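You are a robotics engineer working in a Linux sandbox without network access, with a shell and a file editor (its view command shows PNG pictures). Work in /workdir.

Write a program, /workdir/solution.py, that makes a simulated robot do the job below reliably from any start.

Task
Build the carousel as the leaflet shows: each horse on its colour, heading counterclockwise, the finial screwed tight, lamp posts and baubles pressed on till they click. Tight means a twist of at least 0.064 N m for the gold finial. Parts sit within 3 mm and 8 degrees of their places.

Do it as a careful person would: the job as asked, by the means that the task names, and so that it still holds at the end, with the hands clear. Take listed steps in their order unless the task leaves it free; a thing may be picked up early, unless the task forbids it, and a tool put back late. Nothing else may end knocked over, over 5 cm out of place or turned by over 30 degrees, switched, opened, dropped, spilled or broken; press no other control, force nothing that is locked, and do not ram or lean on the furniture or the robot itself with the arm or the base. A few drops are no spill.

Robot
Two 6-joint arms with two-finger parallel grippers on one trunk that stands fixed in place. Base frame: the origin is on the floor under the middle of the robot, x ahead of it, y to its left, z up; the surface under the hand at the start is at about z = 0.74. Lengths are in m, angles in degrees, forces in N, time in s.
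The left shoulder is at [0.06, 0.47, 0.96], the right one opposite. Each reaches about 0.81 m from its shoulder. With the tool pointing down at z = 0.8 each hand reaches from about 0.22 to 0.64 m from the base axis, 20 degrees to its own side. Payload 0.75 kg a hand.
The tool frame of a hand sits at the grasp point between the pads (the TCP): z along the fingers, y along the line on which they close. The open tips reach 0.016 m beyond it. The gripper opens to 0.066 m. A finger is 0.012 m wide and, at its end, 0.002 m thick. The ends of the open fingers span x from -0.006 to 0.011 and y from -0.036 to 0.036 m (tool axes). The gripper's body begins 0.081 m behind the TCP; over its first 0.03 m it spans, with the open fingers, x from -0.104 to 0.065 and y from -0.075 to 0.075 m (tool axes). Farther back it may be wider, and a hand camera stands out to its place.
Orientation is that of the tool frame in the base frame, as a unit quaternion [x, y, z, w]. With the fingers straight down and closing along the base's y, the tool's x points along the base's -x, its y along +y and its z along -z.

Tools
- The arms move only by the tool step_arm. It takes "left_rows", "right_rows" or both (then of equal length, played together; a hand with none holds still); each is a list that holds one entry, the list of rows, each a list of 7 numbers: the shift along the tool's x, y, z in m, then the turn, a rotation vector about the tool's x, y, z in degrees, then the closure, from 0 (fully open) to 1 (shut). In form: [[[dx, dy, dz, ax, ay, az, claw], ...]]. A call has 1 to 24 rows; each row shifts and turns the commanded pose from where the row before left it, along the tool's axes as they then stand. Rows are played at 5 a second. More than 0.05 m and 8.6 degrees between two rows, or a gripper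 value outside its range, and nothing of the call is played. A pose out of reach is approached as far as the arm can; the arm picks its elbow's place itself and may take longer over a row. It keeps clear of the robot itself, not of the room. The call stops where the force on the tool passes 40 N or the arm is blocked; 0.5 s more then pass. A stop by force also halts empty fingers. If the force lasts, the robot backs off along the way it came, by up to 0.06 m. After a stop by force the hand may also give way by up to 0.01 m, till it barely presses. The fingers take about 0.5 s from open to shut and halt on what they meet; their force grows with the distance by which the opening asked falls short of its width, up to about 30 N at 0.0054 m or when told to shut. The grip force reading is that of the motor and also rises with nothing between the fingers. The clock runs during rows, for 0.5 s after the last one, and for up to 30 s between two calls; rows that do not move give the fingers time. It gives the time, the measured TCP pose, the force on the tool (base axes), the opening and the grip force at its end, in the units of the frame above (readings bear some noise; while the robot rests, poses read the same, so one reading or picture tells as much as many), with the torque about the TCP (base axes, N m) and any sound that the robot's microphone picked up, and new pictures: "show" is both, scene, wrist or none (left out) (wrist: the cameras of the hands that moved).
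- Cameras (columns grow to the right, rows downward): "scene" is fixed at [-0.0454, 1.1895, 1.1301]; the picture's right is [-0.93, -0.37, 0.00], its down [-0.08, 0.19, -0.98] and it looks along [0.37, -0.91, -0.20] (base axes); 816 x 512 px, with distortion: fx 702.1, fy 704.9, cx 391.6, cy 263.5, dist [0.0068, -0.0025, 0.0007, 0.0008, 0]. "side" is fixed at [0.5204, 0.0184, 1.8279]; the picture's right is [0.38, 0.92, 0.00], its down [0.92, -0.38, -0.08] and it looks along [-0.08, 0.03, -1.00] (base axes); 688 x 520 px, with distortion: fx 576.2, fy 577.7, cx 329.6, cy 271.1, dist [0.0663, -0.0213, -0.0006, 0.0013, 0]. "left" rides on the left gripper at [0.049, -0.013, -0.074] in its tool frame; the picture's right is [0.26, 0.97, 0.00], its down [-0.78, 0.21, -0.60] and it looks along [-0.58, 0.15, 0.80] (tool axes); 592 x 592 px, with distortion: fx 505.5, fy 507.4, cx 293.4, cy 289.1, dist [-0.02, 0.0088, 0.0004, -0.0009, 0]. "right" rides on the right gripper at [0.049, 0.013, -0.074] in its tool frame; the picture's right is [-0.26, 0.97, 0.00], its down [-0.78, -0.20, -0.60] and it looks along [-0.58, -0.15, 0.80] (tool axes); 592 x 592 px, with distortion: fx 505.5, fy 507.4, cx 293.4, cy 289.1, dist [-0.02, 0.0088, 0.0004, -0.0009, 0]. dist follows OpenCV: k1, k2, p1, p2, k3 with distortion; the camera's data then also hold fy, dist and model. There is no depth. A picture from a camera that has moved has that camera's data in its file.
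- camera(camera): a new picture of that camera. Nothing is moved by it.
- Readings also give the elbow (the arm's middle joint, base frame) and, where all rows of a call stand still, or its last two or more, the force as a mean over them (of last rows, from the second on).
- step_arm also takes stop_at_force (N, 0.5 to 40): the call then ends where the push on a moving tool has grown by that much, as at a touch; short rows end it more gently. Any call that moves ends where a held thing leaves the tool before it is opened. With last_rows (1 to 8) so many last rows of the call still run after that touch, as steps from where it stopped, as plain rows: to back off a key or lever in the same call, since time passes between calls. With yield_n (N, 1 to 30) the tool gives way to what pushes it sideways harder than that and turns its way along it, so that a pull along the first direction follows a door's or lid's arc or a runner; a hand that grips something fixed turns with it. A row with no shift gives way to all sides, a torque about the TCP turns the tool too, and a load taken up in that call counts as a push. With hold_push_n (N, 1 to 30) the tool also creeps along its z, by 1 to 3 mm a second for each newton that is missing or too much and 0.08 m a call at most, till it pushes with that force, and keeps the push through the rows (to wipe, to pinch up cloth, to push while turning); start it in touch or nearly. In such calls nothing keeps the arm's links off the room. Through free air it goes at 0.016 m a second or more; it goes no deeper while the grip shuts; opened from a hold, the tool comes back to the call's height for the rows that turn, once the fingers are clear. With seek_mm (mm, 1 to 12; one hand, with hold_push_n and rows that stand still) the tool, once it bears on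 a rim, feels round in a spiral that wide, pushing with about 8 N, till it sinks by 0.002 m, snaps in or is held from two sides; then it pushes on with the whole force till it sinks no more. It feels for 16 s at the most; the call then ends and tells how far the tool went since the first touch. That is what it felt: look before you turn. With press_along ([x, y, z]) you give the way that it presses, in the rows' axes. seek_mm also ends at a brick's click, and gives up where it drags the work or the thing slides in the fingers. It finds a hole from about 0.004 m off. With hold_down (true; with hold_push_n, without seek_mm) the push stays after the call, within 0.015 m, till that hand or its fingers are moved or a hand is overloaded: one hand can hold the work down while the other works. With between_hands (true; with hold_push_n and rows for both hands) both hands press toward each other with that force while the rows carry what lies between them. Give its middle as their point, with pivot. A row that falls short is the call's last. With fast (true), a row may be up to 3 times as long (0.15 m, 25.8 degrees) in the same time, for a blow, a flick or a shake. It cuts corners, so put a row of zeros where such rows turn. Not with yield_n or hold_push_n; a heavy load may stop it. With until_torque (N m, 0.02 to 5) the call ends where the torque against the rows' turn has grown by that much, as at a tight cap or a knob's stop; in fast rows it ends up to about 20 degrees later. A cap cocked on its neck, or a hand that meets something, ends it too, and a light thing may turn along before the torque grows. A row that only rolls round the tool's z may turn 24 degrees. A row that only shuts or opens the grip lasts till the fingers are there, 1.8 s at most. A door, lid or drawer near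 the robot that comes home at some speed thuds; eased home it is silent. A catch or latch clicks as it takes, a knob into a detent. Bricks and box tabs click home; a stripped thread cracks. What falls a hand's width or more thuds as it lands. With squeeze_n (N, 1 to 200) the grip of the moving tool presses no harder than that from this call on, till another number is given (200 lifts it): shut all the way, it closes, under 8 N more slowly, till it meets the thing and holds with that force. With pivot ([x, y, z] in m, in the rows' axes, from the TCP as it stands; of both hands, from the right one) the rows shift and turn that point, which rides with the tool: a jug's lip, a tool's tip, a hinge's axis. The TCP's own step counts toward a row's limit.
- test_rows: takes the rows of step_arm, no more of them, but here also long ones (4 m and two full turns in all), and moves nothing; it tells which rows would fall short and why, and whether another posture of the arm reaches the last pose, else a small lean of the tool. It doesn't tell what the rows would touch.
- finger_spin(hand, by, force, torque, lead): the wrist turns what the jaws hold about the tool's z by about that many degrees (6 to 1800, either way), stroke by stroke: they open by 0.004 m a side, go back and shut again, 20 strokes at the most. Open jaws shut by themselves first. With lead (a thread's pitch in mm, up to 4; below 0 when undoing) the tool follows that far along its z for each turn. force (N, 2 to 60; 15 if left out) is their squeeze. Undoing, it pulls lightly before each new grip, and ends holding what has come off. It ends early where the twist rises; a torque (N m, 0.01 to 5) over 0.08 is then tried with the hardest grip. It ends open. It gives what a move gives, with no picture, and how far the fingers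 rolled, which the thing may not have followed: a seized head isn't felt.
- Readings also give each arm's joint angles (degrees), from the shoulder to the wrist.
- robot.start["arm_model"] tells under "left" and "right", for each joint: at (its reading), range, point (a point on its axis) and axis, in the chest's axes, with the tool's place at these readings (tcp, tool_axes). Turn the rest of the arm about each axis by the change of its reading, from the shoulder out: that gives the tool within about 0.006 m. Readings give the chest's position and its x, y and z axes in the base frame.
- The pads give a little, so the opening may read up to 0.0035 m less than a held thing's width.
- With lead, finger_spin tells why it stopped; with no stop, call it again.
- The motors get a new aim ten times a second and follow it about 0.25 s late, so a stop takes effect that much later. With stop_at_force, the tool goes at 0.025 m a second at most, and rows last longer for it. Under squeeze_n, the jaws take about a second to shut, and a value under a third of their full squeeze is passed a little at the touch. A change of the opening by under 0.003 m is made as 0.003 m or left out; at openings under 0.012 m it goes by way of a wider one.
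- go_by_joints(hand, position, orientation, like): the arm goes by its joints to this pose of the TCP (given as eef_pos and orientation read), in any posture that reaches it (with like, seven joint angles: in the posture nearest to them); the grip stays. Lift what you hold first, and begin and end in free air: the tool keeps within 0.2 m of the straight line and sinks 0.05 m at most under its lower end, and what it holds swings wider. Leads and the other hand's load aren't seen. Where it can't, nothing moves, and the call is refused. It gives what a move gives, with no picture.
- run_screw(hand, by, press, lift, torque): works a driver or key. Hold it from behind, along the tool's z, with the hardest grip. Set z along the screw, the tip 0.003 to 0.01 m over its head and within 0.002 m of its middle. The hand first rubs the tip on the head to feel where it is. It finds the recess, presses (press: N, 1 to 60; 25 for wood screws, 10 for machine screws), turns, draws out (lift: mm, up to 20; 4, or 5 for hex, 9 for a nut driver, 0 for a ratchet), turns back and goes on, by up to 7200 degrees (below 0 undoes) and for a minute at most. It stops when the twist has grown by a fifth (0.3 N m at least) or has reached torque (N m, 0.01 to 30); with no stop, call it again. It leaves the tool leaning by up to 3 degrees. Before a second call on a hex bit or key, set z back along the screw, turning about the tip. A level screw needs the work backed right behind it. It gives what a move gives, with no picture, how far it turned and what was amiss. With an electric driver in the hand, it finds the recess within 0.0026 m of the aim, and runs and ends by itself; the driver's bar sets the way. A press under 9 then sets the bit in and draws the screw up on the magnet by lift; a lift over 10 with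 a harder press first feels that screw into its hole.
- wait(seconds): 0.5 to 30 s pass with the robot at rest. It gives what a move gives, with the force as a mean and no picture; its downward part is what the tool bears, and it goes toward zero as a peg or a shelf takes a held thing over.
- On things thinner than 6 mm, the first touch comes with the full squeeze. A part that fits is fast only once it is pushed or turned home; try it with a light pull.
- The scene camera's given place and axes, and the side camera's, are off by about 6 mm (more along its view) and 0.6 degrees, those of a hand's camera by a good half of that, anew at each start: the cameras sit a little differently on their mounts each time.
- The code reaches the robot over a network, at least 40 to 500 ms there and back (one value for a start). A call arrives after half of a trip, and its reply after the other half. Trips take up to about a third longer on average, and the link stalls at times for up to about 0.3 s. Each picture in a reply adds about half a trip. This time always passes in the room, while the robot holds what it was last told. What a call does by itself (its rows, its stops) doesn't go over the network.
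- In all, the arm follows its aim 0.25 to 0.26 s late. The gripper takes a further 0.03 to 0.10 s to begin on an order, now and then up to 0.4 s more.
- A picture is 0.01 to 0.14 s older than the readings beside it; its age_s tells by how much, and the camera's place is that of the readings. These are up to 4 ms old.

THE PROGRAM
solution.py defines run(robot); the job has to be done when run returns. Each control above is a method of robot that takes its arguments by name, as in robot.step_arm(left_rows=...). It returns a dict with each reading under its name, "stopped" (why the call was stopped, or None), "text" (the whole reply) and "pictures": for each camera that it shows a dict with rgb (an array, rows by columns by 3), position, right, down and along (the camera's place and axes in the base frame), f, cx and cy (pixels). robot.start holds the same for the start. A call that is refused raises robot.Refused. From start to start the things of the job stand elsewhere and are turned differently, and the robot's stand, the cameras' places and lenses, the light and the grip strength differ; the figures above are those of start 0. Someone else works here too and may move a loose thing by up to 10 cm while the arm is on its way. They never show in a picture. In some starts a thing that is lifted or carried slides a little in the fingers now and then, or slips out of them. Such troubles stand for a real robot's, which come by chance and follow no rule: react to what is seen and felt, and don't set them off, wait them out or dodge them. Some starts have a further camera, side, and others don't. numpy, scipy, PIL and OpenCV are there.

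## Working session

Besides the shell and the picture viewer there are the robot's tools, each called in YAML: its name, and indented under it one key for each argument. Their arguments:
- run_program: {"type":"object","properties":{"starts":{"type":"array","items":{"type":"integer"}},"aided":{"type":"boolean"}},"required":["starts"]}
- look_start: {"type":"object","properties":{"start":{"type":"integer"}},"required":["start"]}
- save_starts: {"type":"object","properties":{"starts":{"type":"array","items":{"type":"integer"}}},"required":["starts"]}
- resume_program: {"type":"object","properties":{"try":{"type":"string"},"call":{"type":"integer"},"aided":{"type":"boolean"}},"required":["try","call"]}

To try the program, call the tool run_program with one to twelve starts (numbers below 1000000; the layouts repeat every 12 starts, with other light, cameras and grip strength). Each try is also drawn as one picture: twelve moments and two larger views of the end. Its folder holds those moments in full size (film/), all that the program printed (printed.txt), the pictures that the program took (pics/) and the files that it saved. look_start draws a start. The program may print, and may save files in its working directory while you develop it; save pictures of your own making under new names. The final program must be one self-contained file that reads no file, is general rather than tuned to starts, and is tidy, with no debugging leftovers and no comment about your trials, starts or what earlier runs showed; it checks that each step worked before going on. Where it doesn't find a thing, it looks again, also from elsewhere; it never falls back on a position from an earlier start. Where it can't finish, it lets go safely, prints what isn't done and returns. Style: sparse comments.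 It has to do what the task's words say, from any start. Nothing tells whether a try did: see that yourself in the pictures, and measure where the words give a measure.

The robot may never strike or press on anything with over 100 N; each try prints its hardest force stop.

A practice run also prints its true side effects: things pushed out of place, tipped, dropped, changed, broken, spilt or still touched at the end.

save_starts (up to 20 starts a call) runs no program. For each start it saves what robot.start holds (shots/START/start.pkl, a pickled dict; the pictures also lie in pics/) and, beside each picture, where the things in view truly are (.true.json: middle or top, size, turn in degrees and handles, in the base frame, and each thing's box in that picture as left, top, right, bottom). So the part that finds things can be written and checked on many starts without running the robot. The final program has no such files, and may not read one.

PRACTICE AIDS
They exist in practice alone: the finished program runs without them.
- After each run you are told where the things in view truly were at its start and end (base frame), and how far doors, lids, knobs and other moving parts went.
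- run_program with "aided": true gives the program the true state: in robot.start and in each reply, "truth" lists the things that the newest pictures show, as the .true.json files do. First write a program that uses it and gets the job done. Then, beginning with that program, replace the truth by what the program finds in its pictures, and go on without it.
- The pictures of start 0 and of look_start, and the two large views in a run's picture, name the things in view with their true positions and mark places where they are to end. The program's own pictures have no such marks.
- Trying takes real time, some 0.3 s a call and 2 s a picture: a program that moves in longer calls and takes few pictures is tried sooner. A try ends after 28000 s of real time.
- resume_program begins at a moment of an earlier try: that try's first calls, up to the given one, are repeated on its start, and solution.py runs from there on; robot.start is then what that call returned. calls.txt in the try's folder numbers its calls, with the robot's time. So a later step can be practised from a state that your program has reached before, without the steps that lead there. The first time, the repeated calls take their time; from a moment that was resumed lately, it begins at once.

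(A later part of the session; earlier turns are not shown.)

```bash
cd /workdir; cat src/80_hands.py src/90_builder.py
```

```text
# ---------------------------------------------------------------- picking up and putting down

HELD_SPREAD = 3, 0.5, 3, 3, 10, 3
PINCH = shift(PAD_END[0], 0, 10 * MM)


def clamped(shape, hold, opening):
    """A part's pose in the hand once the pads have centred it and set its axis square to them or along them."""
    axis, lengthwise = hold[:3, 2], abs(opening + MM - 2 * shape.middle[2]) < 3 * MM
    squaring = twist(np.r_[0, 0, 0, between(axis, axis * ((0, 1, 0) if lengthwise else (1, 0, 1)))])
    hold = PINCH @ squaring @ inv(PINCH) @ hold
    return shift(y=-apply(hold, [shape.middle])[0, 1]) @ hold


class Hands(Bench):
    """Picks parts up, measures how they sit in the hand and puts them down."""

    def measure(self, part, pose, views, spread=(3, 3, 3, 5, 5, 5)):
        """Fits a part to close views, from about this pose; gives the pose and how good it is."""
        kind, things = part.kind, self.things(part)
        spread = (*spread[:5], 0.7) if kind in COLUMNS else spread
        starts = pose @ turn(Z, np.array([0, -6, 6] if kind is CANOPY else [0]) * DEG)
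        return best_fit(refine(kind, start, views, things, anchored(kind, start, spread), (10, 6, 4, 3, 2, 2))
                        for start in starts)

    def square_up(self, column, pose, views, trust=0.15):
        """A column's pose with the turn of its square ends measured anew."""
        turned = squared(column.kind, pose, views, self.things(column), trust)
        return self.measure(column, turned, views, (1, 1, 1, 2, 2, 2))[0]

    def examine(self, column):
        """Finds out how the square ends of a loose column are turned."""
        if socketed(column.pose):
            column.pose = shift(*column.pose[:3, 3])
            return
        arm, end = self.nearer(column.middle), column.pose[:3, 3]
        toward = unit(column.pose[:2, 2] + 0.3 * (end - arm.base[:3, 3])[:2])
        views = self.look_round(arm, [(end, 0.18, unit(turn(Z, side * 40 * DEG)[:3, :2] @ toward + 0.5 * DOWN), 0.02)
                                      for side in (-1, 1)])
        self.sight(column, views)
        column.pose = self.square_up(column, column.pose, views, 0)

    def go_over(self, arm, tool):
        """Takes a hand to a posture short of a grip from which its camera sees the part."""
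        back, rise = combos(range(0, 70, 20), range(10, 120, 10)) * MM
        tools = raised(tool @ shift(z=-back), rise)
        q = arm.joints(tools, arm.joints(tool))
        aside = np.arccos(unit((inv(tools @ arm.mount) @ tool @ PINCH)[:, :3, 3])[:, 2])
        costs = 0.3 * np.minimum(arm.cost(q), 30) + 50 * (np.abs(back - 0.04) + rise) + 15 * np.maximum(aside - 22 * DEG, 0)
        free = self.terrain().passes(arm, q, 12 * MM) & (norm(arm.tool(q) - tools, axis=(1, 2)) < 0.02)
        try:
            self.move_to_best(arm, q[free], costs[free])
        except NoWay:
            arm.mishaps.append(arm.joints(tool))
            raise

    def grasp(self, arm, part, tool, opening):
        """Takes a part with this pose of the hand and lifts it; False if a close look shows that it lies otherwise."""
        self.park(self.other(arm))
        self.open_wide(arm)
        self.go_over(arm, tool)
        known, middle = part.pose, shift(*part.shape.middle)
        self.sight(part, [arm.look()])
        if (norm(gap(known @ middle, part.pose @ middle).reshape(2, 3), axis=1) > (5 * MM, 10 * DEG)).any():
            return False
        tool = part.pose @ inv(known) @ tool
        above = max(arm.tool()[2, 3] - tool[2, 3], 0.02)
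        arm.glide(raised(tool, above), raised(tool, 15 * MM), opening=opening)
        arm.poise(raised(tool, 5 * MM), PAD_END, 2 * MM, 2)
        arm.land(tool)
        arm.confirm(tool, 3 * MM)
        hold = inv(arm.tool()) @ part.pose
        arm.rest(5, 0)
        arm.part, arm.hold, part.state = part, clamped(part.shape, hold, arm.opening), HELD
        arm.lift(above)
        if part.kind not in HORSES:
            self.feel_hold(arm)
        elif arm.opening > 5 * MM:
            raise Trouble("the fingers have missed the horse's pole")
        return True

    def refit_hold(self, arm, views, fit):
        """Measures how the part sits in the hand, even if it has slid or swung there or is held end for end.

        False if it is not made out."""
        bulk = BULKS.get(arm.part.kind)
        ways = np.array([arm.hold] if bulk is None else [arm.hold, arm.hold @ bulk @ turn(X, np.pi) @ inv(bulk)])
        fits = [fit(pose) for pose in arm.tool() @ ways]
        if best_fit(fits)[1] < 0.6:
            x, z, swing = RANDOM.normal(0, (5 * MM, 5 * MM, 25 * DEG * len(ways)), (1500, 3)).T
            poses = arm.tool() @ PINCH @ shift(x, 0, z) @ turn(Y, swing) @ inv(PINCH) @ RANDOM.choice(ways, len(x))
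            fits += [fit(pose) for pose in poses[np.argsort(-likeness(arm.part.shape, poses, views))[:3]]]
        pose, quality = best_fit([(fits[0][0], fits[0][1] + 0.03), *fits])
        if quality > 0.35:
            arm.hold = inv(arm.tool()) @ pose
        return quality > 0.35

    def feel_hold(self, arm):
        """Measures the hold with the hand's own camera."""
        view, kind = arm.look(), arm.part.kind
        view.cover([])
        self.refit_hold(arm, [view], lambda start: refine(
            kind, start, [view], [], anchored(kind, start, HELD_SPREAD, arm.tool() @ PINCH), (16, 10, 6, 4, 3)))

    def hover(self, arm, tool):
        """Brings a hand over this pose, as high as suits the arm."""
        self.park(self.other(arm))
        heights = np.linspace(HOVER, LINE_UP, 5)
        q = arm.joints(raised(tool, heights), arm.joints(tool))
        self.move(arm, q[np.argmin(np.minimum(arm.cost(q), 9) - 40 * heights)])

    def carry(self, arm, pose):
        """Brings the part in a hand over this pose. A horse swings easily about its thin pole and is measured there."""
        self.hover(arm, pose @ inv(arm.hold))
        if arm.part.kind in HORSES:
            before = arm.hold
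            self.feel_hold(arm)
            if norm(gap(before, arm.hold)[3:]) > 10 * DEG:
                raise Trouble(f"the {arm.part.kind.name} has swung in the fingers")

    def let_go(self, arm, part, pose, state):
        part.pose, part.state, arm.part = pose, state, None
        part.moves += 1
        with suppress(Trouble):
            arm.slacken()
        width = max(arm.opening + MM, part.kind.width)
        roomy = self.terrain(part).clears(raised(arm.tool(), 4 * MM)[None], width + FINGER_ROOM)[0]
        arm.rest(3, width + (FINGER_ROOM if roomy else RELEASE_ROOM))
        arm.lift(HOVER, pace=0.01)

    def put_down(self, arm, pose, state=LOOSE):
        self.carry(arm, pose)
        tool = pose @ inv(arm.hold)
        arm.poise(raised(tool, 7 * MM), PAD_END, 2 * MM, 2)
        arm.land(raised(tool, -3 * MM))
        arm.confirm(raised(tool, -MM), 10 * MM)
        self.let_go(arm, arm.part, pose, state)

    def set_aside(self, arm):
        """Puts the part in this hand down in the open: at rest if that can be done, or else to be looked for."""
        part, terrain = arm.part, self.terrain()
        part.pose = arm.held()
        places = resting_places(part, self.arms, terrain)
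        cost, _, place = best_pose(arm, places, terrain, FINGER_ROOM, 2.0 * (part.kind is POST) * places[:, 2, 2])
        if np.isfinite(cost):
            return self.put_down(arm, place)
        attitudes = turn(Z, np.arange(0, 360, 30) * DEG)[:, None] @ [part.pose, turn(Y, np.pi) @ arm.hold]
        attitudes[..., :3, 3] = 0
        places = [shift(*spot) @ attitudes for spot in free_spots(part.shape.radius, self.arms, terrain)]
        places = dropped(part.shape, np.reshape(places, (-1, 4, 4)) @ shift(*-part.shape.middle))
        places = raised(places, np.array([[0], [5], [10]]) * MM).reshape(-1, 4, 4)
        cost, _, place = best_pose(arm, places, terrain, FINGER_ROOM, 300 * apply(places, [part.shape.middle])[:, 0, 2])
        if not np.isfinite(cost):
            raise Trouble(f"there is no place to put the {part.kind.name} down")
        self.put_down(arm, place, MISSING)
        self.find()

    def fetch(self, part, goals):
        """Ends with the part in a hand that can bring it to each of the goals; gives that arm."""
        for _ in range(7):
            terrain = self.terrain(part)
            route = Route(part, goals, self.arms, terrain)
            if part.state != LOOSE or not np.isfinite(route.cost):
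                raise Trouble(f"no hand can bring the {part.kind.name} to its place")
            if self.grasp(route.arm, part, route.tool, route.opening):
                rise = part.kind.mouth + LINE_UP
                direct = np.mean([best_pose(route.arm, goal[None], terrain, RELEASE_ROOM, rise=rise)[0] for goal in goals])
                onward, _, place = best_pose(route.arm, route.places, terrain, FINGER_ROOM, route.worth)
                if np.isfinite(direct) and direct < onward + 1:
                    return route.arm
                if np.isfinite(onward):
                    self.put_down(route.arm, place)
                else:
                    self.set_aside(route.arm)
        raise Trouble(f"the {part.kind.name} does not come into a useful grip")

# ---------------------------------------------------------------- the leaflet

QUARTERS = turn(Z, np.arange(4) * 90 * DEG)
# The canopy is set a little ahead, as screwing the finial down takes it along.
CANOPY_LEAD = 2.5 * DEG
# The kind of part, the kind that carries it and its pose on that.
STEPS = [*((POST, None, QUARTERS[k] @ shift(47 * MM, 47 * MM)) for k in (0, 3, 1, 2)),
         *((HORSES[k], None, QUARTERS[k] @ shift(48 * MM, 0, -10 * MM) @ QUARTERS[1]) for k in (0, 1, 3, 2)),
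         (LOWER, None, shift(z=-10 * MM)),
         (UPPER, LOWER, shift(z=40 * MM)),
         (CANOPY, UPPER, shift(z=50 * MM) @ turn(Z, CANOPY_LEAD)),
         (FINIAL, CANOPY, shift(z=46 * MM + THREAD)),
         *((BAUBLE, CANOPY, QUARTERS[k] @ shift(54 * MM, 0, 21.7 * MM)) for k in (0, 1, 3, 2))]
AWKWARD = 7


def built_before(kind):
    """The (shape, pose) pairs of all that will stand when the last part of this kind is fetched."""
    last = max(index for index, step in enumerate(STEPS) if step[0] is kind)
    things, poses = [DECK_IN_PLACE], {None: np.eye(4)}
    for fitted, carrier, offset in STEPS[:last]:
        poses[fitted] = poses[carrier] @ offset
        things.append((fitted.shape, poses[fitted]))
    return things


class Builder(Fitter):
    """Works through the leaflet's steps."""

    def __init__(self, robot):
        super().__init__(robot)
        self.done = 0

    def grip_cost(self, part, terrain=None):
        return best_grip(part, self.arms, terrain or self.terrain(part))[0]

    def move_aside(self, part):
        _, arm, tool, opening = best_grip(part, self.arms, self.terrain(part))
        if self.grasp(arm, part, tool, opening):
            self.set_aside(arm)

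    def push(self, arm, stroke):
        """Lowers the part in the hand to one pose, slides it to another and back, and lifts it."""
        self.carry(arm, stroke[0])
        start, end = stroke @ inv(arm.hold)
        arm.poise(raised(start, 6 * MM), arm.hold[:3, 3], 1.5 * MM, 3)
        arm.land(start)
        arm.confirm(start, 4 * MM)
        arm.glide(end, pace=4 * MM)
        arm.glide(raised(start, MM), pace=8 * MM)
        arm.lift(HOVER)

    def rake(self, part):
        """Pushes a part that no hand gets at into the open, with the foot of a horse."""
        horses = [horse for horse in self.those(LOOSE, *HORSES) if horse is not part and self.grip_cost(horse) < AWKWARD]
        if not horses:
            raise Trouble(f"no hand gets at the {part.kind.name}")
        base = self.nearer(part.middle).base[:2, 3]
        horse, arm = min(horses, key=lambda h: abs(norm(h.middle[:2] - base) - 0.45) - h.pose[2, 2]), None
        for _ in range(14):
            terrain = self.terrain(part, horse)
            strokes, shifts, costs = Raking(part, self.arms, terrain).pushes(horse.shape)
            totals = costs + [(efforts(horse.kind, stroke, self.arms, terrain, RELEASE_ROOM).mean(1)
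                               + SLANT_COSTS[:, None]).min() for stroke in strokes]
            if not np.isfinite(totals).any():
                raise Trouble(f"the {part.kind.name} cannot be pushed")
            if arm:
                as_held = costs + effort(arm, strokes @ inv(arm.hold), terrain, arm.opening).mean(1)
                if as_held.min() < totals.min() + 3.5:
                    totals = as_held
                else:
                    self.set_aside(arm)
                    arm = None
            index = totals.argmin()
            arm = arm or self.fetch(horse, strokes[index])
            self.push(arm, strokes[index])
            part.pose, part.state = shift(*shifts[index]) @ part.pose, MISSING
            self.find()
            if part.state != LOOSE or self.grip_cost(part) < AWKWARD - 2:
                break
        self.set_aside(arm)

    def open_up(self, part):
        """Makes a part easier to get at, by moving a neighbour that is in the way or else by raking it out."""
        neighbours = [p for p in self.those(LOOSE) if p is not part and self.grip_cost(p) < AWKWARD]
        cost, _, tool, opening = best_grip(part, self.arms, self.terrain(part, *neighbours))
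        if cost < AWKWARD:
            blockers = [p for p in neighbours
                        if not Terrain(self.scenery - 1, [(p.shape, p.pose)]).clears(tool[None], opening, 5 * MM)]
        else:
            blockers = [p for p in neighbours if norm(p.middle - part.middle) < 0.1]
        if blockers:
            self.move_aside(min(blockers, key=lambda p: norm(p.middle - part.middle)))
        else:
            self.rake(part)

    def make_way(self):
        """Brings those parts into the open that would be hard to get at once the carousel is growing."""
        for _ in range(24):
            shut_in = [part for part in self.those(LOOSE)
                       if part.kind not in (POST, *HORSES) and remote(part.middle, self.arms)
                       or self.grip_cost(part, Terrain(self.scenery, built_before(part.kind))) > AWKWARD]
            if not shut_in:
                return
            cost, part = min(((self.grip_cost(part), part) for part in shut_in), key=lambda option: option[0])
            if cost < AWKWARD:
                self.move_aside(part)
            else:
                self.open_up(part)

    def choose(self, kind):
        """The loose part of this kind that is easiest to take."""
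        for _ in range(4):
            parts = self.those(LOOSE, kind)
            if not parts:
                raise Trouble(f"no {kind.name} is to be found")
            cost, part = min(((self.grip_cost(part), part) for part in parts), key=lambda option: option[0])
            if np.isfinite(cost):
                return part
            self.open_up(part)
        raise Trouble(f"no hand gets at the {kind.name}")

    def set_in(self, kind, seat):
        """Fetches a part and leaves it in its seat."""
        part = self.choose(kind)
        if kind in COLUMNS:
            self.examine(part)
        arm = self.fetch(part, seat.pose[None])
        arm.clicked = self.other(arm).clicked = False
        goal = self.enter(arm, seat)
        if kind in (POST, BAUBLE):
            with suppress(NoWay):
                self.move(self.other(arm), PARKED)
            self.press(arm, arm.hold[:3, 3], goal[:3, 3] + (3 if kind is POST else 6) * MM * DOWN, PINCH_FORCES,
                       0.6 * (kind is POST))
        self.let_go(arm, part, facing(kind.period, goal, seat.pose), FITTED)
        return part

    def step(self, kind, carrier, offset):
        """Does one step of the leaflet, or what is left of it, and checks it."""
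        if kind is FINIAL:
            self.true_up(CANOPY_LEAD, 3 * DEG)
        seat = Seat(offset, carrier and self.those(FITTED, carrier)[0])
        there = [part for part in self.those(FITTED, kind) if norm((part.pose - seat.pose)[:3, 3]) < 0.02]
        part = there[0] if there else self.set_in(kind, seat)
        if kind in (POST, BAUBLE) and self.clicked():
            return
        miss = self.inspect(part, seat)
        if kind is CANOPY:
            miss[5] = 0
        if kind is FINIAL:
            miss[2] = max(miss[2], 0)
        if norm(miss[:3]) > 2.6 * MM or norm(miss[3:]) > 4.5 * DEG:
            part.state = LOOSE
            raise Trouble(f"the {kind.name} does not sit well")
        if kind is FINIAL:
            self.screw(part, seat)
        elif kind in (POST, BAUBLE):
            self.thumb(part)
            if not self.clicked():
                raise Trouble(f"the {kind.name} does not click")
            part.pose = seat.pose

    def recover(self):
        """Lifts the hands out of the work, empties them and looks for what is missing."""
        for arm in self.arms:
            if np.abs(arm.q - PARKED).max() > 6 * DEG:
                arm.lift(HOVER / 2 + (arm.part.kind.mouth if arm.part else 0))
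        for arm in self.arms:
            if arm.part:
                self.set_aside(arm)

    def persist(self, job, *arguments, tries=12):
        for arm in self.arms:
            arm.mishaps = []
        for attempt in range(1, tries + 1):
            try:
                if attempt > 1:
                    self.recover()
                    self.find()
                return job(*arguments)
            except Trouble as trouble:
                print(f"Trouble: {trouble}.")
                if attempt == tries:
                    raise

    def build(self):
        self.survey()
        self.persist(self.make_way)
        for step in STEPS[self.done:]:
            # The fingers work between the horses for the columns, so these are checked again before they are roofed in.
            rechecks = [earlier for earlier in STEPS if step[0] is CANOPY and earlier[0] in HORSES]
            for arguments in (*rechecks, step):
                self.persist(self.step, *arguments)
            self.done += 1
        self.persist(self.true_up, 0, 2 * DEG)

    def withdraw(self):
        """Empties the hands and takes them clear."""
        if any(arm.part for arm in self.arms):
            self.recover()
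        for arm in sorted(self.arms, key=lambda arm: -norm(arm.tool()[:2, 3])):
            self.park(arm)


def run(robot):
    builder = Builder(robot)
    try:
        builder.build()
    except Exception as trouble:
        print(f"Giving up: {trouble}.")
    with suppress(Trouble, robot.Refused):
        builder.persist(builder.withdraw, tries=3)
    undone = [kind.name for kind, _, _ in STEPS[builder.done:]]
    print("Not done: " + ", ".join(undone) + "." if undone else "The carousel is built.")
```

```bash
cd /workdir; cat src/10_core.py src/40_arm.py
```

```text
"""Builds the toy carousel with both arms.

All poses are 4x4 matrices in the deck frame: origin in the middle of the carousel's deck, z up,
x toward the wind-up key. A part's own frame has its origin under its foot and z along its axis.
"""
import itertools
import re
from contextlib import contextmanager, suppress

import cv2
import numpy as np
from scipy.sparse.csgraph import dijkstra
from scipy.spatial import ConvexHull, cKDTree
from scipy.spatial.transform import Rotation

DEG = np.pi / 180
MM = 1e-3
X, Y, Z = 0, 1, 2
DOWN = np.array([0, 0, -1.0])
LOOSE, HELD, MISSING, FITTED = range(4)
RANDOM = np.random.default_rng(1)
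norm = np.linalg.norm
inv = np.linalg.inv


class Trouble(Exception):
    """A step did not work out; it may be tried again."""


class NoWay(Trouble):
    """An arm cannot get to a posture."""


# ---------------------------------------------------------------- geometry

def turn(axis, angle):
    angle = np.asarray(angle, float)
    m = np.tile(np.eye(4), angle.shape + (1, 1))
    i, j = (axis + 1) % 3, (axis + 2) % 3
    m[..., i, i] = m[..., j, j] = np.cos(angle)
    m[..., j, i] = np.sin(angle)
    m[..., i, j] = -np.sin(angle)
    return m


def shift(x=0.0, y=0.0, z=0.0):
    p = np.stack(np.broadcast_arrays(x, y, z), -1)
    m = np.tile(np.eye(4), p.shape[:-1] + (1, 1))
    m[..., :3, 3] = p
    return m


def raised(pose, height):
    return shift(z=height) @ pose


def upright(pose):
    return shift(*pose[:3, 3]) @ turn(Z, np.arctan2(pose[1, 0], pose[0, 0]))


def frame(rotation, position):
    m = shift(*position)
    m[:3, :3] = rotation
    return m


def twist(v):
    """The pose of a shift v[:3] and a rotation vector v[3:]."""
    return frame(Rotation.from_rotvec(v[3:]).as_matrix(), v[:3])


def untwist(m):
    return np.r_[m[:3, 3], Rotation.from_matrix(m[:3, :3]).as_rotvec()]


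def nudged(m, v):
    """The pose m shifted by v[:3] and turned about its own origin by v[3:], both in outer axes."""
    return frame(Rotation.from_rotvec(v[3:]).as_matrix() @ m[:3, :3], m[:3, 3] + v[:3])


def gap(a, b):
    """The nudge that takes pose a to pose b."""
    rotation = Rotation.from_matrix(b[..., :3, :3] @ np.swapaxes(a[..., :3, :3], -1, -2))
    return np.concatenate([b[..., :3, 3] - a[..., :3, 3], rotation.as_rotvec()], -1)


def apply(m, points):
    return np.asarray(points) @ np.swapaxes(m[..., :3, :3], -1, -2) + m[..., None, :3, 3]


def unit(v):
    return v / (norm(v, axis=-1, keepdims=True) + 1e-12)


def wrap(angle, period=2 * np.pi):
    return (angle + period / 2) % period - period / 2


def between(a, b):
    """The shortest rotation vector that takes direction a to direction b."""
    axis = np.cross(a, b)
    return unit(axis) * np.arctan2(norm(axis), np.dot(a, b))


def bell(offsets, spread):
    return np.exp(-0.5 * (offsets ** 2).sum(-1) / spread ** 2)


def combos(*ranges):
    return np.array(list(itertools.product(*ranges)), float).T


# ---------------------------------------------------------------- arms

UPPER_ARM, FOREARM, HAND = np.array([0.06, 0, 0.3]), 0.3, 0.1997
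STRAIGHT_ELBOW = np.arctan2(UPPER_ARM[0], UPPER_ARM[2])
JOINT_LOW = np.array([-175, -104, 2, -175, -105, -175]) * DEG
JOINT_HIGH = np.array([175, 73, 178, 175, 126, 175]) * DEG
FULL_OPENING, PAD_END, PAD_HALF = 66 * MM, np.array([2.5, 0, 16]) * MM, 6 * MM
FRICTION = np.array([0.26, 0.85, 0.42, 0.15, 0.18, 0.3]) * DEG
COMPLIANCE = np.array([0.38, 0.29, 0.25, 0.5, 0.34, 1.75]) * DEG
JITTER = np.array([0.08, 0.2, 0.25, 0.3, 0.25, 0.3]) * DEG
RUNWAY, RUNWAY_TILTS = 9 * MM, combos(*[(-2, -1, 0, 1, 2)] * 3).T * DEG
SHOULDER, JOINT_WEIGHTS = np.eye(6)[1], np.array([1, 1, 0.8, 0.35, 0.35, 0.2])
PARKED = np.array([0, -17, 110, 0, 85, 0]) * DEG
WORKPLACE = shift(0.52, 0, 0.79)
# Spread of the joint zeros, of the camera on its bracket and of the shoulder's place beside the deck.
ERROR_SPREAD = np.r_[[2.5 * DEG] * 6, [3.5 * MM] * 3, [0.4 * DEG] * 3, 0.05, 0.05, 0.012, 0.7 * DEG, 0.7 * DEG, 3 * DEG]
READING_SPREAD = np.r_[[0.15 * MM] * 3, [0.045 * DEG] * 3]


def links(q):
    """Frames of the upper arm, the forearm and the tool, seen from the shoulder."""
    q = np.moveaxis(q, -1, 0)
    upper = turn(Z, q[0]) @ turn(Y, q[1])
    fore = upper @ shift(*UPPER_ARM) @ turn(Y, q[2])
    return upper, fore, fore @ shift(z=FOREARM) @ turn(Z, q[3]) @ turn(Y, q[4]) @ turn(Z, q[5]) @ shift(z=HAND)


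def angles(tool, near=None):
    """The joint angles of tool poses seen from the shoulder, with the wrist posture nearest to `near`."""
    wrist = tool[..., :3, 3] - HAND * tool[..., :3, 2]
    span, upper = norm(wrist, axis=-1), norm(UPPER_ARM)
    waist = np.arctan2(wrist[..., 1], wrist[..., 0])
    slope = np.arccos(wrist[..., 2] / span)
    lift = slope - np.arccos(np.clip((upper ** 2 + span ** 2 - FOREARM ** 2) / (2 * upper * span), -1, 1))
    droop = slope + np.arccos(np.clip((FOREARM ** 2 + span ** 2 - upper ** 2) / (2 * FOREARM * span), -1, 1))
    lift = lift - np.arctan2(UPPER_ARM[0], UPPER_ARM[2])
    rest = turn(Y, -droop) @ turn(Z, -waist) @ tool
    q = np.stack([waist, lift, droop - lift, np.arctan2(rest[..., 1, 2], rest[..., 0, 2]),
                  np.arccos(np.clip(rest[..., 2, 2], -1, 1)), np.arctan2(rest[..., 2, 1], -rest[..., 2, 0])], -1)
    flipped = wrap(q * (1, 1, 1, 1, -1, 1) + (0, 0, 0, np.pi, 0, np.pi))
    if near is None:
        flip = np.abs(q[..., 3]) > 110 * DEG
    else:
        flip = np.abs(wrap(flipped - near)).sum(-1) < np.abs(wrap(q - near)).sum(-1)
    return np.where(flip[..., None], flipped, q)


def sag(q):
    """How far the soft joints hang beyond their command under the arm's own weight."""
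    upper, fore, tool = links(q)
    hand = 0.1 * tool[..., :3, 2] - 0.03 * tool[..., :3, 0]
    outward = np.stack([np.cos(q[..., 0]), np.sin(q[..., 0]), 0 * q[..., 0]], -1)
    elbow, forearm, reach = ((v * outward).sum(-1) for v in (fore[..., :3, 3], FOREARM * fore[..., :3, 2], hand))
    moment = np.cross(hand, (0, 0, -1))
    pitch = (fore @ turn(Z, q[..., 3]))[..., :3, 1]
    return DEG * np.stack([0 * elbow, 3.8 * elbow + 1.5 * forearm + 0.5 * reach, 1.9 * forearm + 1.5 * reach,
                           4 * (moment * fore[..., :3, 2]).sum(-1), 2.5 * (moment * pitch).sum(-1),
                           5 * (moment * tool[..., :3, 2]).sum(-1)], -1)


def jacobian(q, point):
    """Shift and turn of a point on the tool (in tool axes) per radian of each joint."""
    poses = links(q + 1e-6 * np.eye(7, 6, -1))[2] @ shift(*point)
    return np.array([gap(poses[0], pose) for pose in poses[1:]]).T / 1e-6


def joint_room(q):
    return np.minimum(q - JOINT_LOW, JOINT_HIGH - q).min(-1)


def strain(q):
    """A cost for awkward postures, infinite where the arm cannot work."""
    room, bend, pitch = joint_room(q) / DEG, q[..., 2] / DEG, np.abs(q[..., 4]) / DEG
    cost = sum(most * np.clip((soft - value) / (soft - hard), 0, None) ** 2 + np.where(value < hard, np.inf, 0)
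               for value, hard, soft, most in ((room, 5, 14, 1), (bend, 29, 52, 1.5), (pitch, 13, 40, 3)))
    return cost + np.where(np.abs(q[..., 0]) > 100 * DEG, np.inf, 0)


class Arm:
    """One arm: its calibration against the deck and its moves. Joint angles q are as read."""

    def __init__(self, robot, side):
        self.robot, self.side = robot, side
        sign = 1 if side == "right" else -1
        self.signs = np.array([sign, 1, 1, sign, 1, sign])
        self.shoulder = shift(*np.add(robot.start["chest position"], robot.start["arm_model"][side]["point"][1]))
        self.whites, self.mishaps, self.clicked = [], [], False
        self.note(robot.start)
        self.aim, self.bias, self.claw = self.q - sag(self.q), np.zeros(6), 0.0
        self.command = links(self.aim)[2]
        self.bracket = inv(self.shoulder @ links(self.q)[2]) @ View(robot.start["pictures"][side]).read
        self.stand = inv(WORKPLACE) @ self.shoulder
        self.errors, self.sightings = np.zeros(18), []
        self.part = self.hold = self.run = None

    def note(self, reply):
        def read(name):
            return np.array(reply[f"{self.side}_{name}"], float)

        tool = frame(Rotation.from_quat(read("orientation")).as_matrix(), read("eef_pos"))
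        joints = np.delete(read("joint angles"), 2) * DEG * self.signs
        self.q, self.locked = angles(inv(self.shoulder) @ tool, joints), joints[2] < STRAIGHT_ELBOW
        self.wrench, self.opening = np.r_[read("contact_force"), read("moment")], float(read("opening"))
        self.reply = reply
        self.clicked |= "snap" in str(reply.get("heard"))

    @property
    def base(self):
        return self.stand @ twist(self.errors[12:])

    @property
    def mount(self):
        return self.bracket @ twist(self.errors[6:12])

    def tool(self, q=None):
        return self.base @ links((self.q if q is None else q) + self.errors[:6])[2]

    def held(self):
        return self.tool() @ self.hold

    def joints(self, tool, near=None):
        return angles(inv(self.base) @ tool, near) - self.errors[:6]

    def cost(self, q):
        """A cost for awkward postures and for those near one that has failed."""
        return strain(q + self.errors[:6]) + sum(3 * bell((q - bad) * JOINT_WEIGHTS, 8 * DEG) for bad in self.mishaps)

    def cameras(self, q, errors):
        return self.stand @ twist(errors[12:]) @ links(q + errors[:6])[2] @ self.bracket @ twist(errors[6:12])

    def calibrate(self, q, camera, firmness):
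        """Takes in one more measured camera pose and fits the arm's errors to all of them."""
        spread = inv(firmness) + np.diag(READING_SPREAD ** 2)
        self.sightings.append((q, camera, np.linalg.cholesky(inv(spread)).T))
        qs, cameras, weights = (np.array(v) for v in zip(*self.sightings))

        def misses(errors):
            return (weights @ gap(cameras, self.cameras(qs, errors))[..., None])[..., 0]

        trust = np.ones(len(qs))
        for _ in range(5):
            now = misses(self.errors)
            slopes = np.stack([misses(self.errors + step) - now for step in 1e-5 * np.diag(ERROR_SPREAD)], -1) / 1e-5
            slopes, now = (slopes * trust[:, None, None]).reshape(-1, 18), (now * trust[:, None]).ravel()
            self.errors = self.errors - ERROR_SPREAD * np.linalg.solve(
                slopes.T @ slopes + np.eye(18), slopes.T @ now + self.errors / ERROR_SPREAD)
            trust = 1 / np.sqrt(1 + (misses(self.errors) ** 2).sum(1) / 40)
        return norm(misses(self.errors)[-1])

    def send(self, aim):
        """Commands a posture, to be reached by the joints; False if the robot refuses."""
        tool = self.shoulder @ links(aim)[2]
        try:
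            self.note(self.robot.go_by_joints(hand=self.side, position=tool[:3, 3].tolist(),
                                              orientation=Rotation.from_matrix(tool[:3, :3]).as_quat().tolist(),
                                              like=np.insert(aim * self.signs / DEG, 2, 0).tolist()))
        except self.robot.Refused:
            return False
        self.aim, self.command, self.bias = aim, links(aim)[2], np.zeros(6)
        return True

    def swing(self, q):
        """Goes by the joints, straight to this posture; False if the robot refuses."""
        sent = self.send(q - sag(q) + FRICTION * np.clip((q - self.q) / FRICTION, -1, 1))
        if sent:
            self.take_stock()
        return sent

    def unlock(self):
        """Frees an elbow that has gone past straight: high up, with the wrist folded to its stop, it has to bend."""
        high = np.r_[self.q[0], min(self.q[1], 20 * DEG), self.q[2:]]
        folded = [np.r_[high[:2], bend * DEG, 0, JOINT_HIGH[4], high[5]] for bend in (12, 25, 50)]
        for aim in (*np.linspace(self.q, high, 3)[1:], *np.linspace(high, folded[0], 4)[1:-1], *folded):
            self.send(aim)

    def take_stock(self):
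        """Raises Trouble if the last move lost the part, was stopped or locked the elbow."""
        stop, part = self.reply["stopped"], self.part
        if stop:
            self.aim, self.command = self.q, links(self.q)[2]
        if part and (self.opening < MM or "left the tool" in str(stop)):
            part.pose, part.state, self.part = self.held(), MISSING, None
            raise Trouble(f"the {part.kind.name} slipped out of the hand")
        if stop:
            self.mishaps.append(self.q)
            raise Trouble(f"the {self.side} arm was stopped")
        if self.locked:
            self.mishaps.append(self.aim)
            self.unlock()
            raise Trouble(f"the {self.side} elbow went past straight")

    def play(self, aims, opening=None, **options):
        """Plays these commanded postures, one a row."""
        if opening is not None:
            self.claw = float(np.clip(1 - opening / FULL_OPENING, 0, 1))
        path = [self.aim]
        for aim in aims:
            if np.abs(aim - path[-1]).max() > 60 * DEG:
                raise Trouble(f"the {self.side} arm cannot follow that path")
            for pieces in itertools.count(1):
                postures = np.linspace(path[-1], aim, pieces + 1)
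                steps = gap(links(postures[:-1])[2], links(postures[1:])[2])
                if (norm(steps.reshape(-1, 2, 3), axis=2) < (0.045, 8.3 * DEG)).all():
                    break
            path += list(postures[1:])
        for first in range(1, len(path), 24):
            rows = []
            for self.aim in path[first:first + 24]:
                step = untwist(inv(self.command) @ links(self.aim)[2])
                shifted, turned = step[:3].round(4), (step[3:] / DEG).round(2)
                self.command = self.command @ twist(np.r_[shifted, turned * DEG])
                rows.append([*shifted.tolist(), *turned.tolist(), self.claw])
            self.note(self.robot.step_arm(**{f"{self.side}_rows": [rows]}, **options))
            cut_short = re.search(r"out of reach.*?row (\d+)", self.reply["text"])
            if cut_short:
                self.aim = np.mean(path[:first + int(cut_short[1])][-2:], 0)
                self.command = links(self.aim)[2]
                self.mishaps.append(self.q)
            self.take_stock()
            if cut_short:
                break

    def rest(self, rows=1, opening=None, **options):
        self.play([self.aim] * rows, opening, **options)

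    def course(self, tools, pace):
        """Commands that take the tool straight through these poses, allowing for sag and friction."""
        aims, start, q = [], self.tool(), self.q
        drag = np.clip((self.aim - self.bias - q + sag(q)) / FRICTION, -1, 1)
        for tool in tools:
            step = gap(start, tool)
            count = int(max(norm(step[:3]) / pace, norm(step[3:]) / (7.7 * DEG))) + 1
            for share in np.arange(1, count + 1) / count:
                before, q = q, self.joints(nudged(start, step * share), q)
                drag = np.clip(drag + (q - before) / (0.06 * DEG), -1, 1)
                aims.append(q - sag(q) + FRICTION * drag + self.bias)
            start = tool
        return aims

    def glide(self, *tools, pace=0.02, **options):
        self.play(self.course(tools, pace), **options)

    def slacken(self, **options):
        """Takes all push off the tool."""
        self.play([self.q - sag(self.q)], **options)

    def motions(self, point):
        """How a point of the tool moves per radian of each joint."""
        return self.base[:3, :3] @ jacobian(self.q + self.errors[:6], point)[:3]

    def give(self, force, point):
        """The change of command that makes a point of the tool push with this force."""
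        return COMPLIANCE * (force @ self.motions(point))

    def land(self, tool, **options):
        """Rises and comes down on this pose with every joint sliding, so that friction acts alike each time."""
        q, drag = self.joints(tool, self.q), FRICTION * np.sign(self.run)
        here, there = self.q - sag(self.q) - drag, q - sag(q) + self.bias
        top = there - drag - 2 * self.run
        end = there + drag
        self.play([here, here - self.run / 2, top, top, end - 1.5 * self.run, end - self.run, end, end], **options)

    def confirm(self, tool, slack):
        """Raises Trouble unless the fingertips have got this near to a pose."""
        if norm(apply(self.tool() - tool, [PAD_END])) > slack:
            self.mishaps.append(self.joints(tool, self.q))
            raise Trouble(f"the {self.side} hand falls short")

    def poise(self, tool, point, tolerance, tries=4):
        """Lands on a pose in free air till a point of the tool is near enough, learning how far the joints fall short."""
        q, place = self.joints(tool, self.q), tool @ shift(*point)
        tops = [nudged(place, np.r_[0, 0, RUNWAY, tilt]) for tilt in RUNWAY_TILTS]
        runs = q - self.joints(np.array(tops) @ shift(*-point), q)
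        merits = (np.abs(runs) / JITTER).min(1) - np.abs(runs).max(1) // (8 * DEG)
        self.run = runs[(merits + np.minimum(joint_room(q - 2 * runs) / DEG - 3, 0)).argmax()]
        for attempt in range(tries):
            self.land(tool)
            self.confirm(tool, 13 * MM)
            self.bias = self.bias + (q - self.q) / (1.2 + attempt)
            if norm(apply(self.tool(), [point])[0] - place[:3, 3]) < tolerance:
                break

    def lift(self, height, pace=0.02):
        """Goes straight up, drawing in where the arm would be stretched too far, or else by the shoulder alone."""
        tool = raised(self.tool(), height)
        inward = unit(np.r_[(self.base - tool)[:2, 3], 0])
        tools = shift(*np.outer(inward, np.arange(0, height, 3 * MM))) @ tool
        aims = self.course([tools[np.argmax(self.joints(tools, self.q)[:, 2] + self.errors[2] > 22 * DEG)]], pace)
        if np.abs(np.diff([self.aim, *aims], axis=0)).max() > 30 * DEG or joint_room(aims[-1]) < 0:
            aims = [self.aim - SHOULDER * (2 * height + 2 * FRICTION)]
        self.play(aims)

    def locate(self, view):
        """Gives a view of this arm its camera's pose and the fingers that stand in it."""
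        tool = self.tool(view.q)
        view.pose = tool @ self.mount
        view.screens = [(FINGER, tool @ shift(y=view.opening / 2)), (FINGER_MATE, tool @ shift(y=-view.opening / 2))]

    def look(self):
        self.rest(show="wrist")
        view = View(self.reply["pictures"][self.side])
        view.arm, view.q, view.opening = self, self.q, self.opening
        self.locate(view)
        white = view.white_point()
        if white is not None and self.part is None:
            self.whites.append(white)
        view.classify(np.median(self.whites or [(4.9, 4.85, 4.8)], 0))
        return view
```

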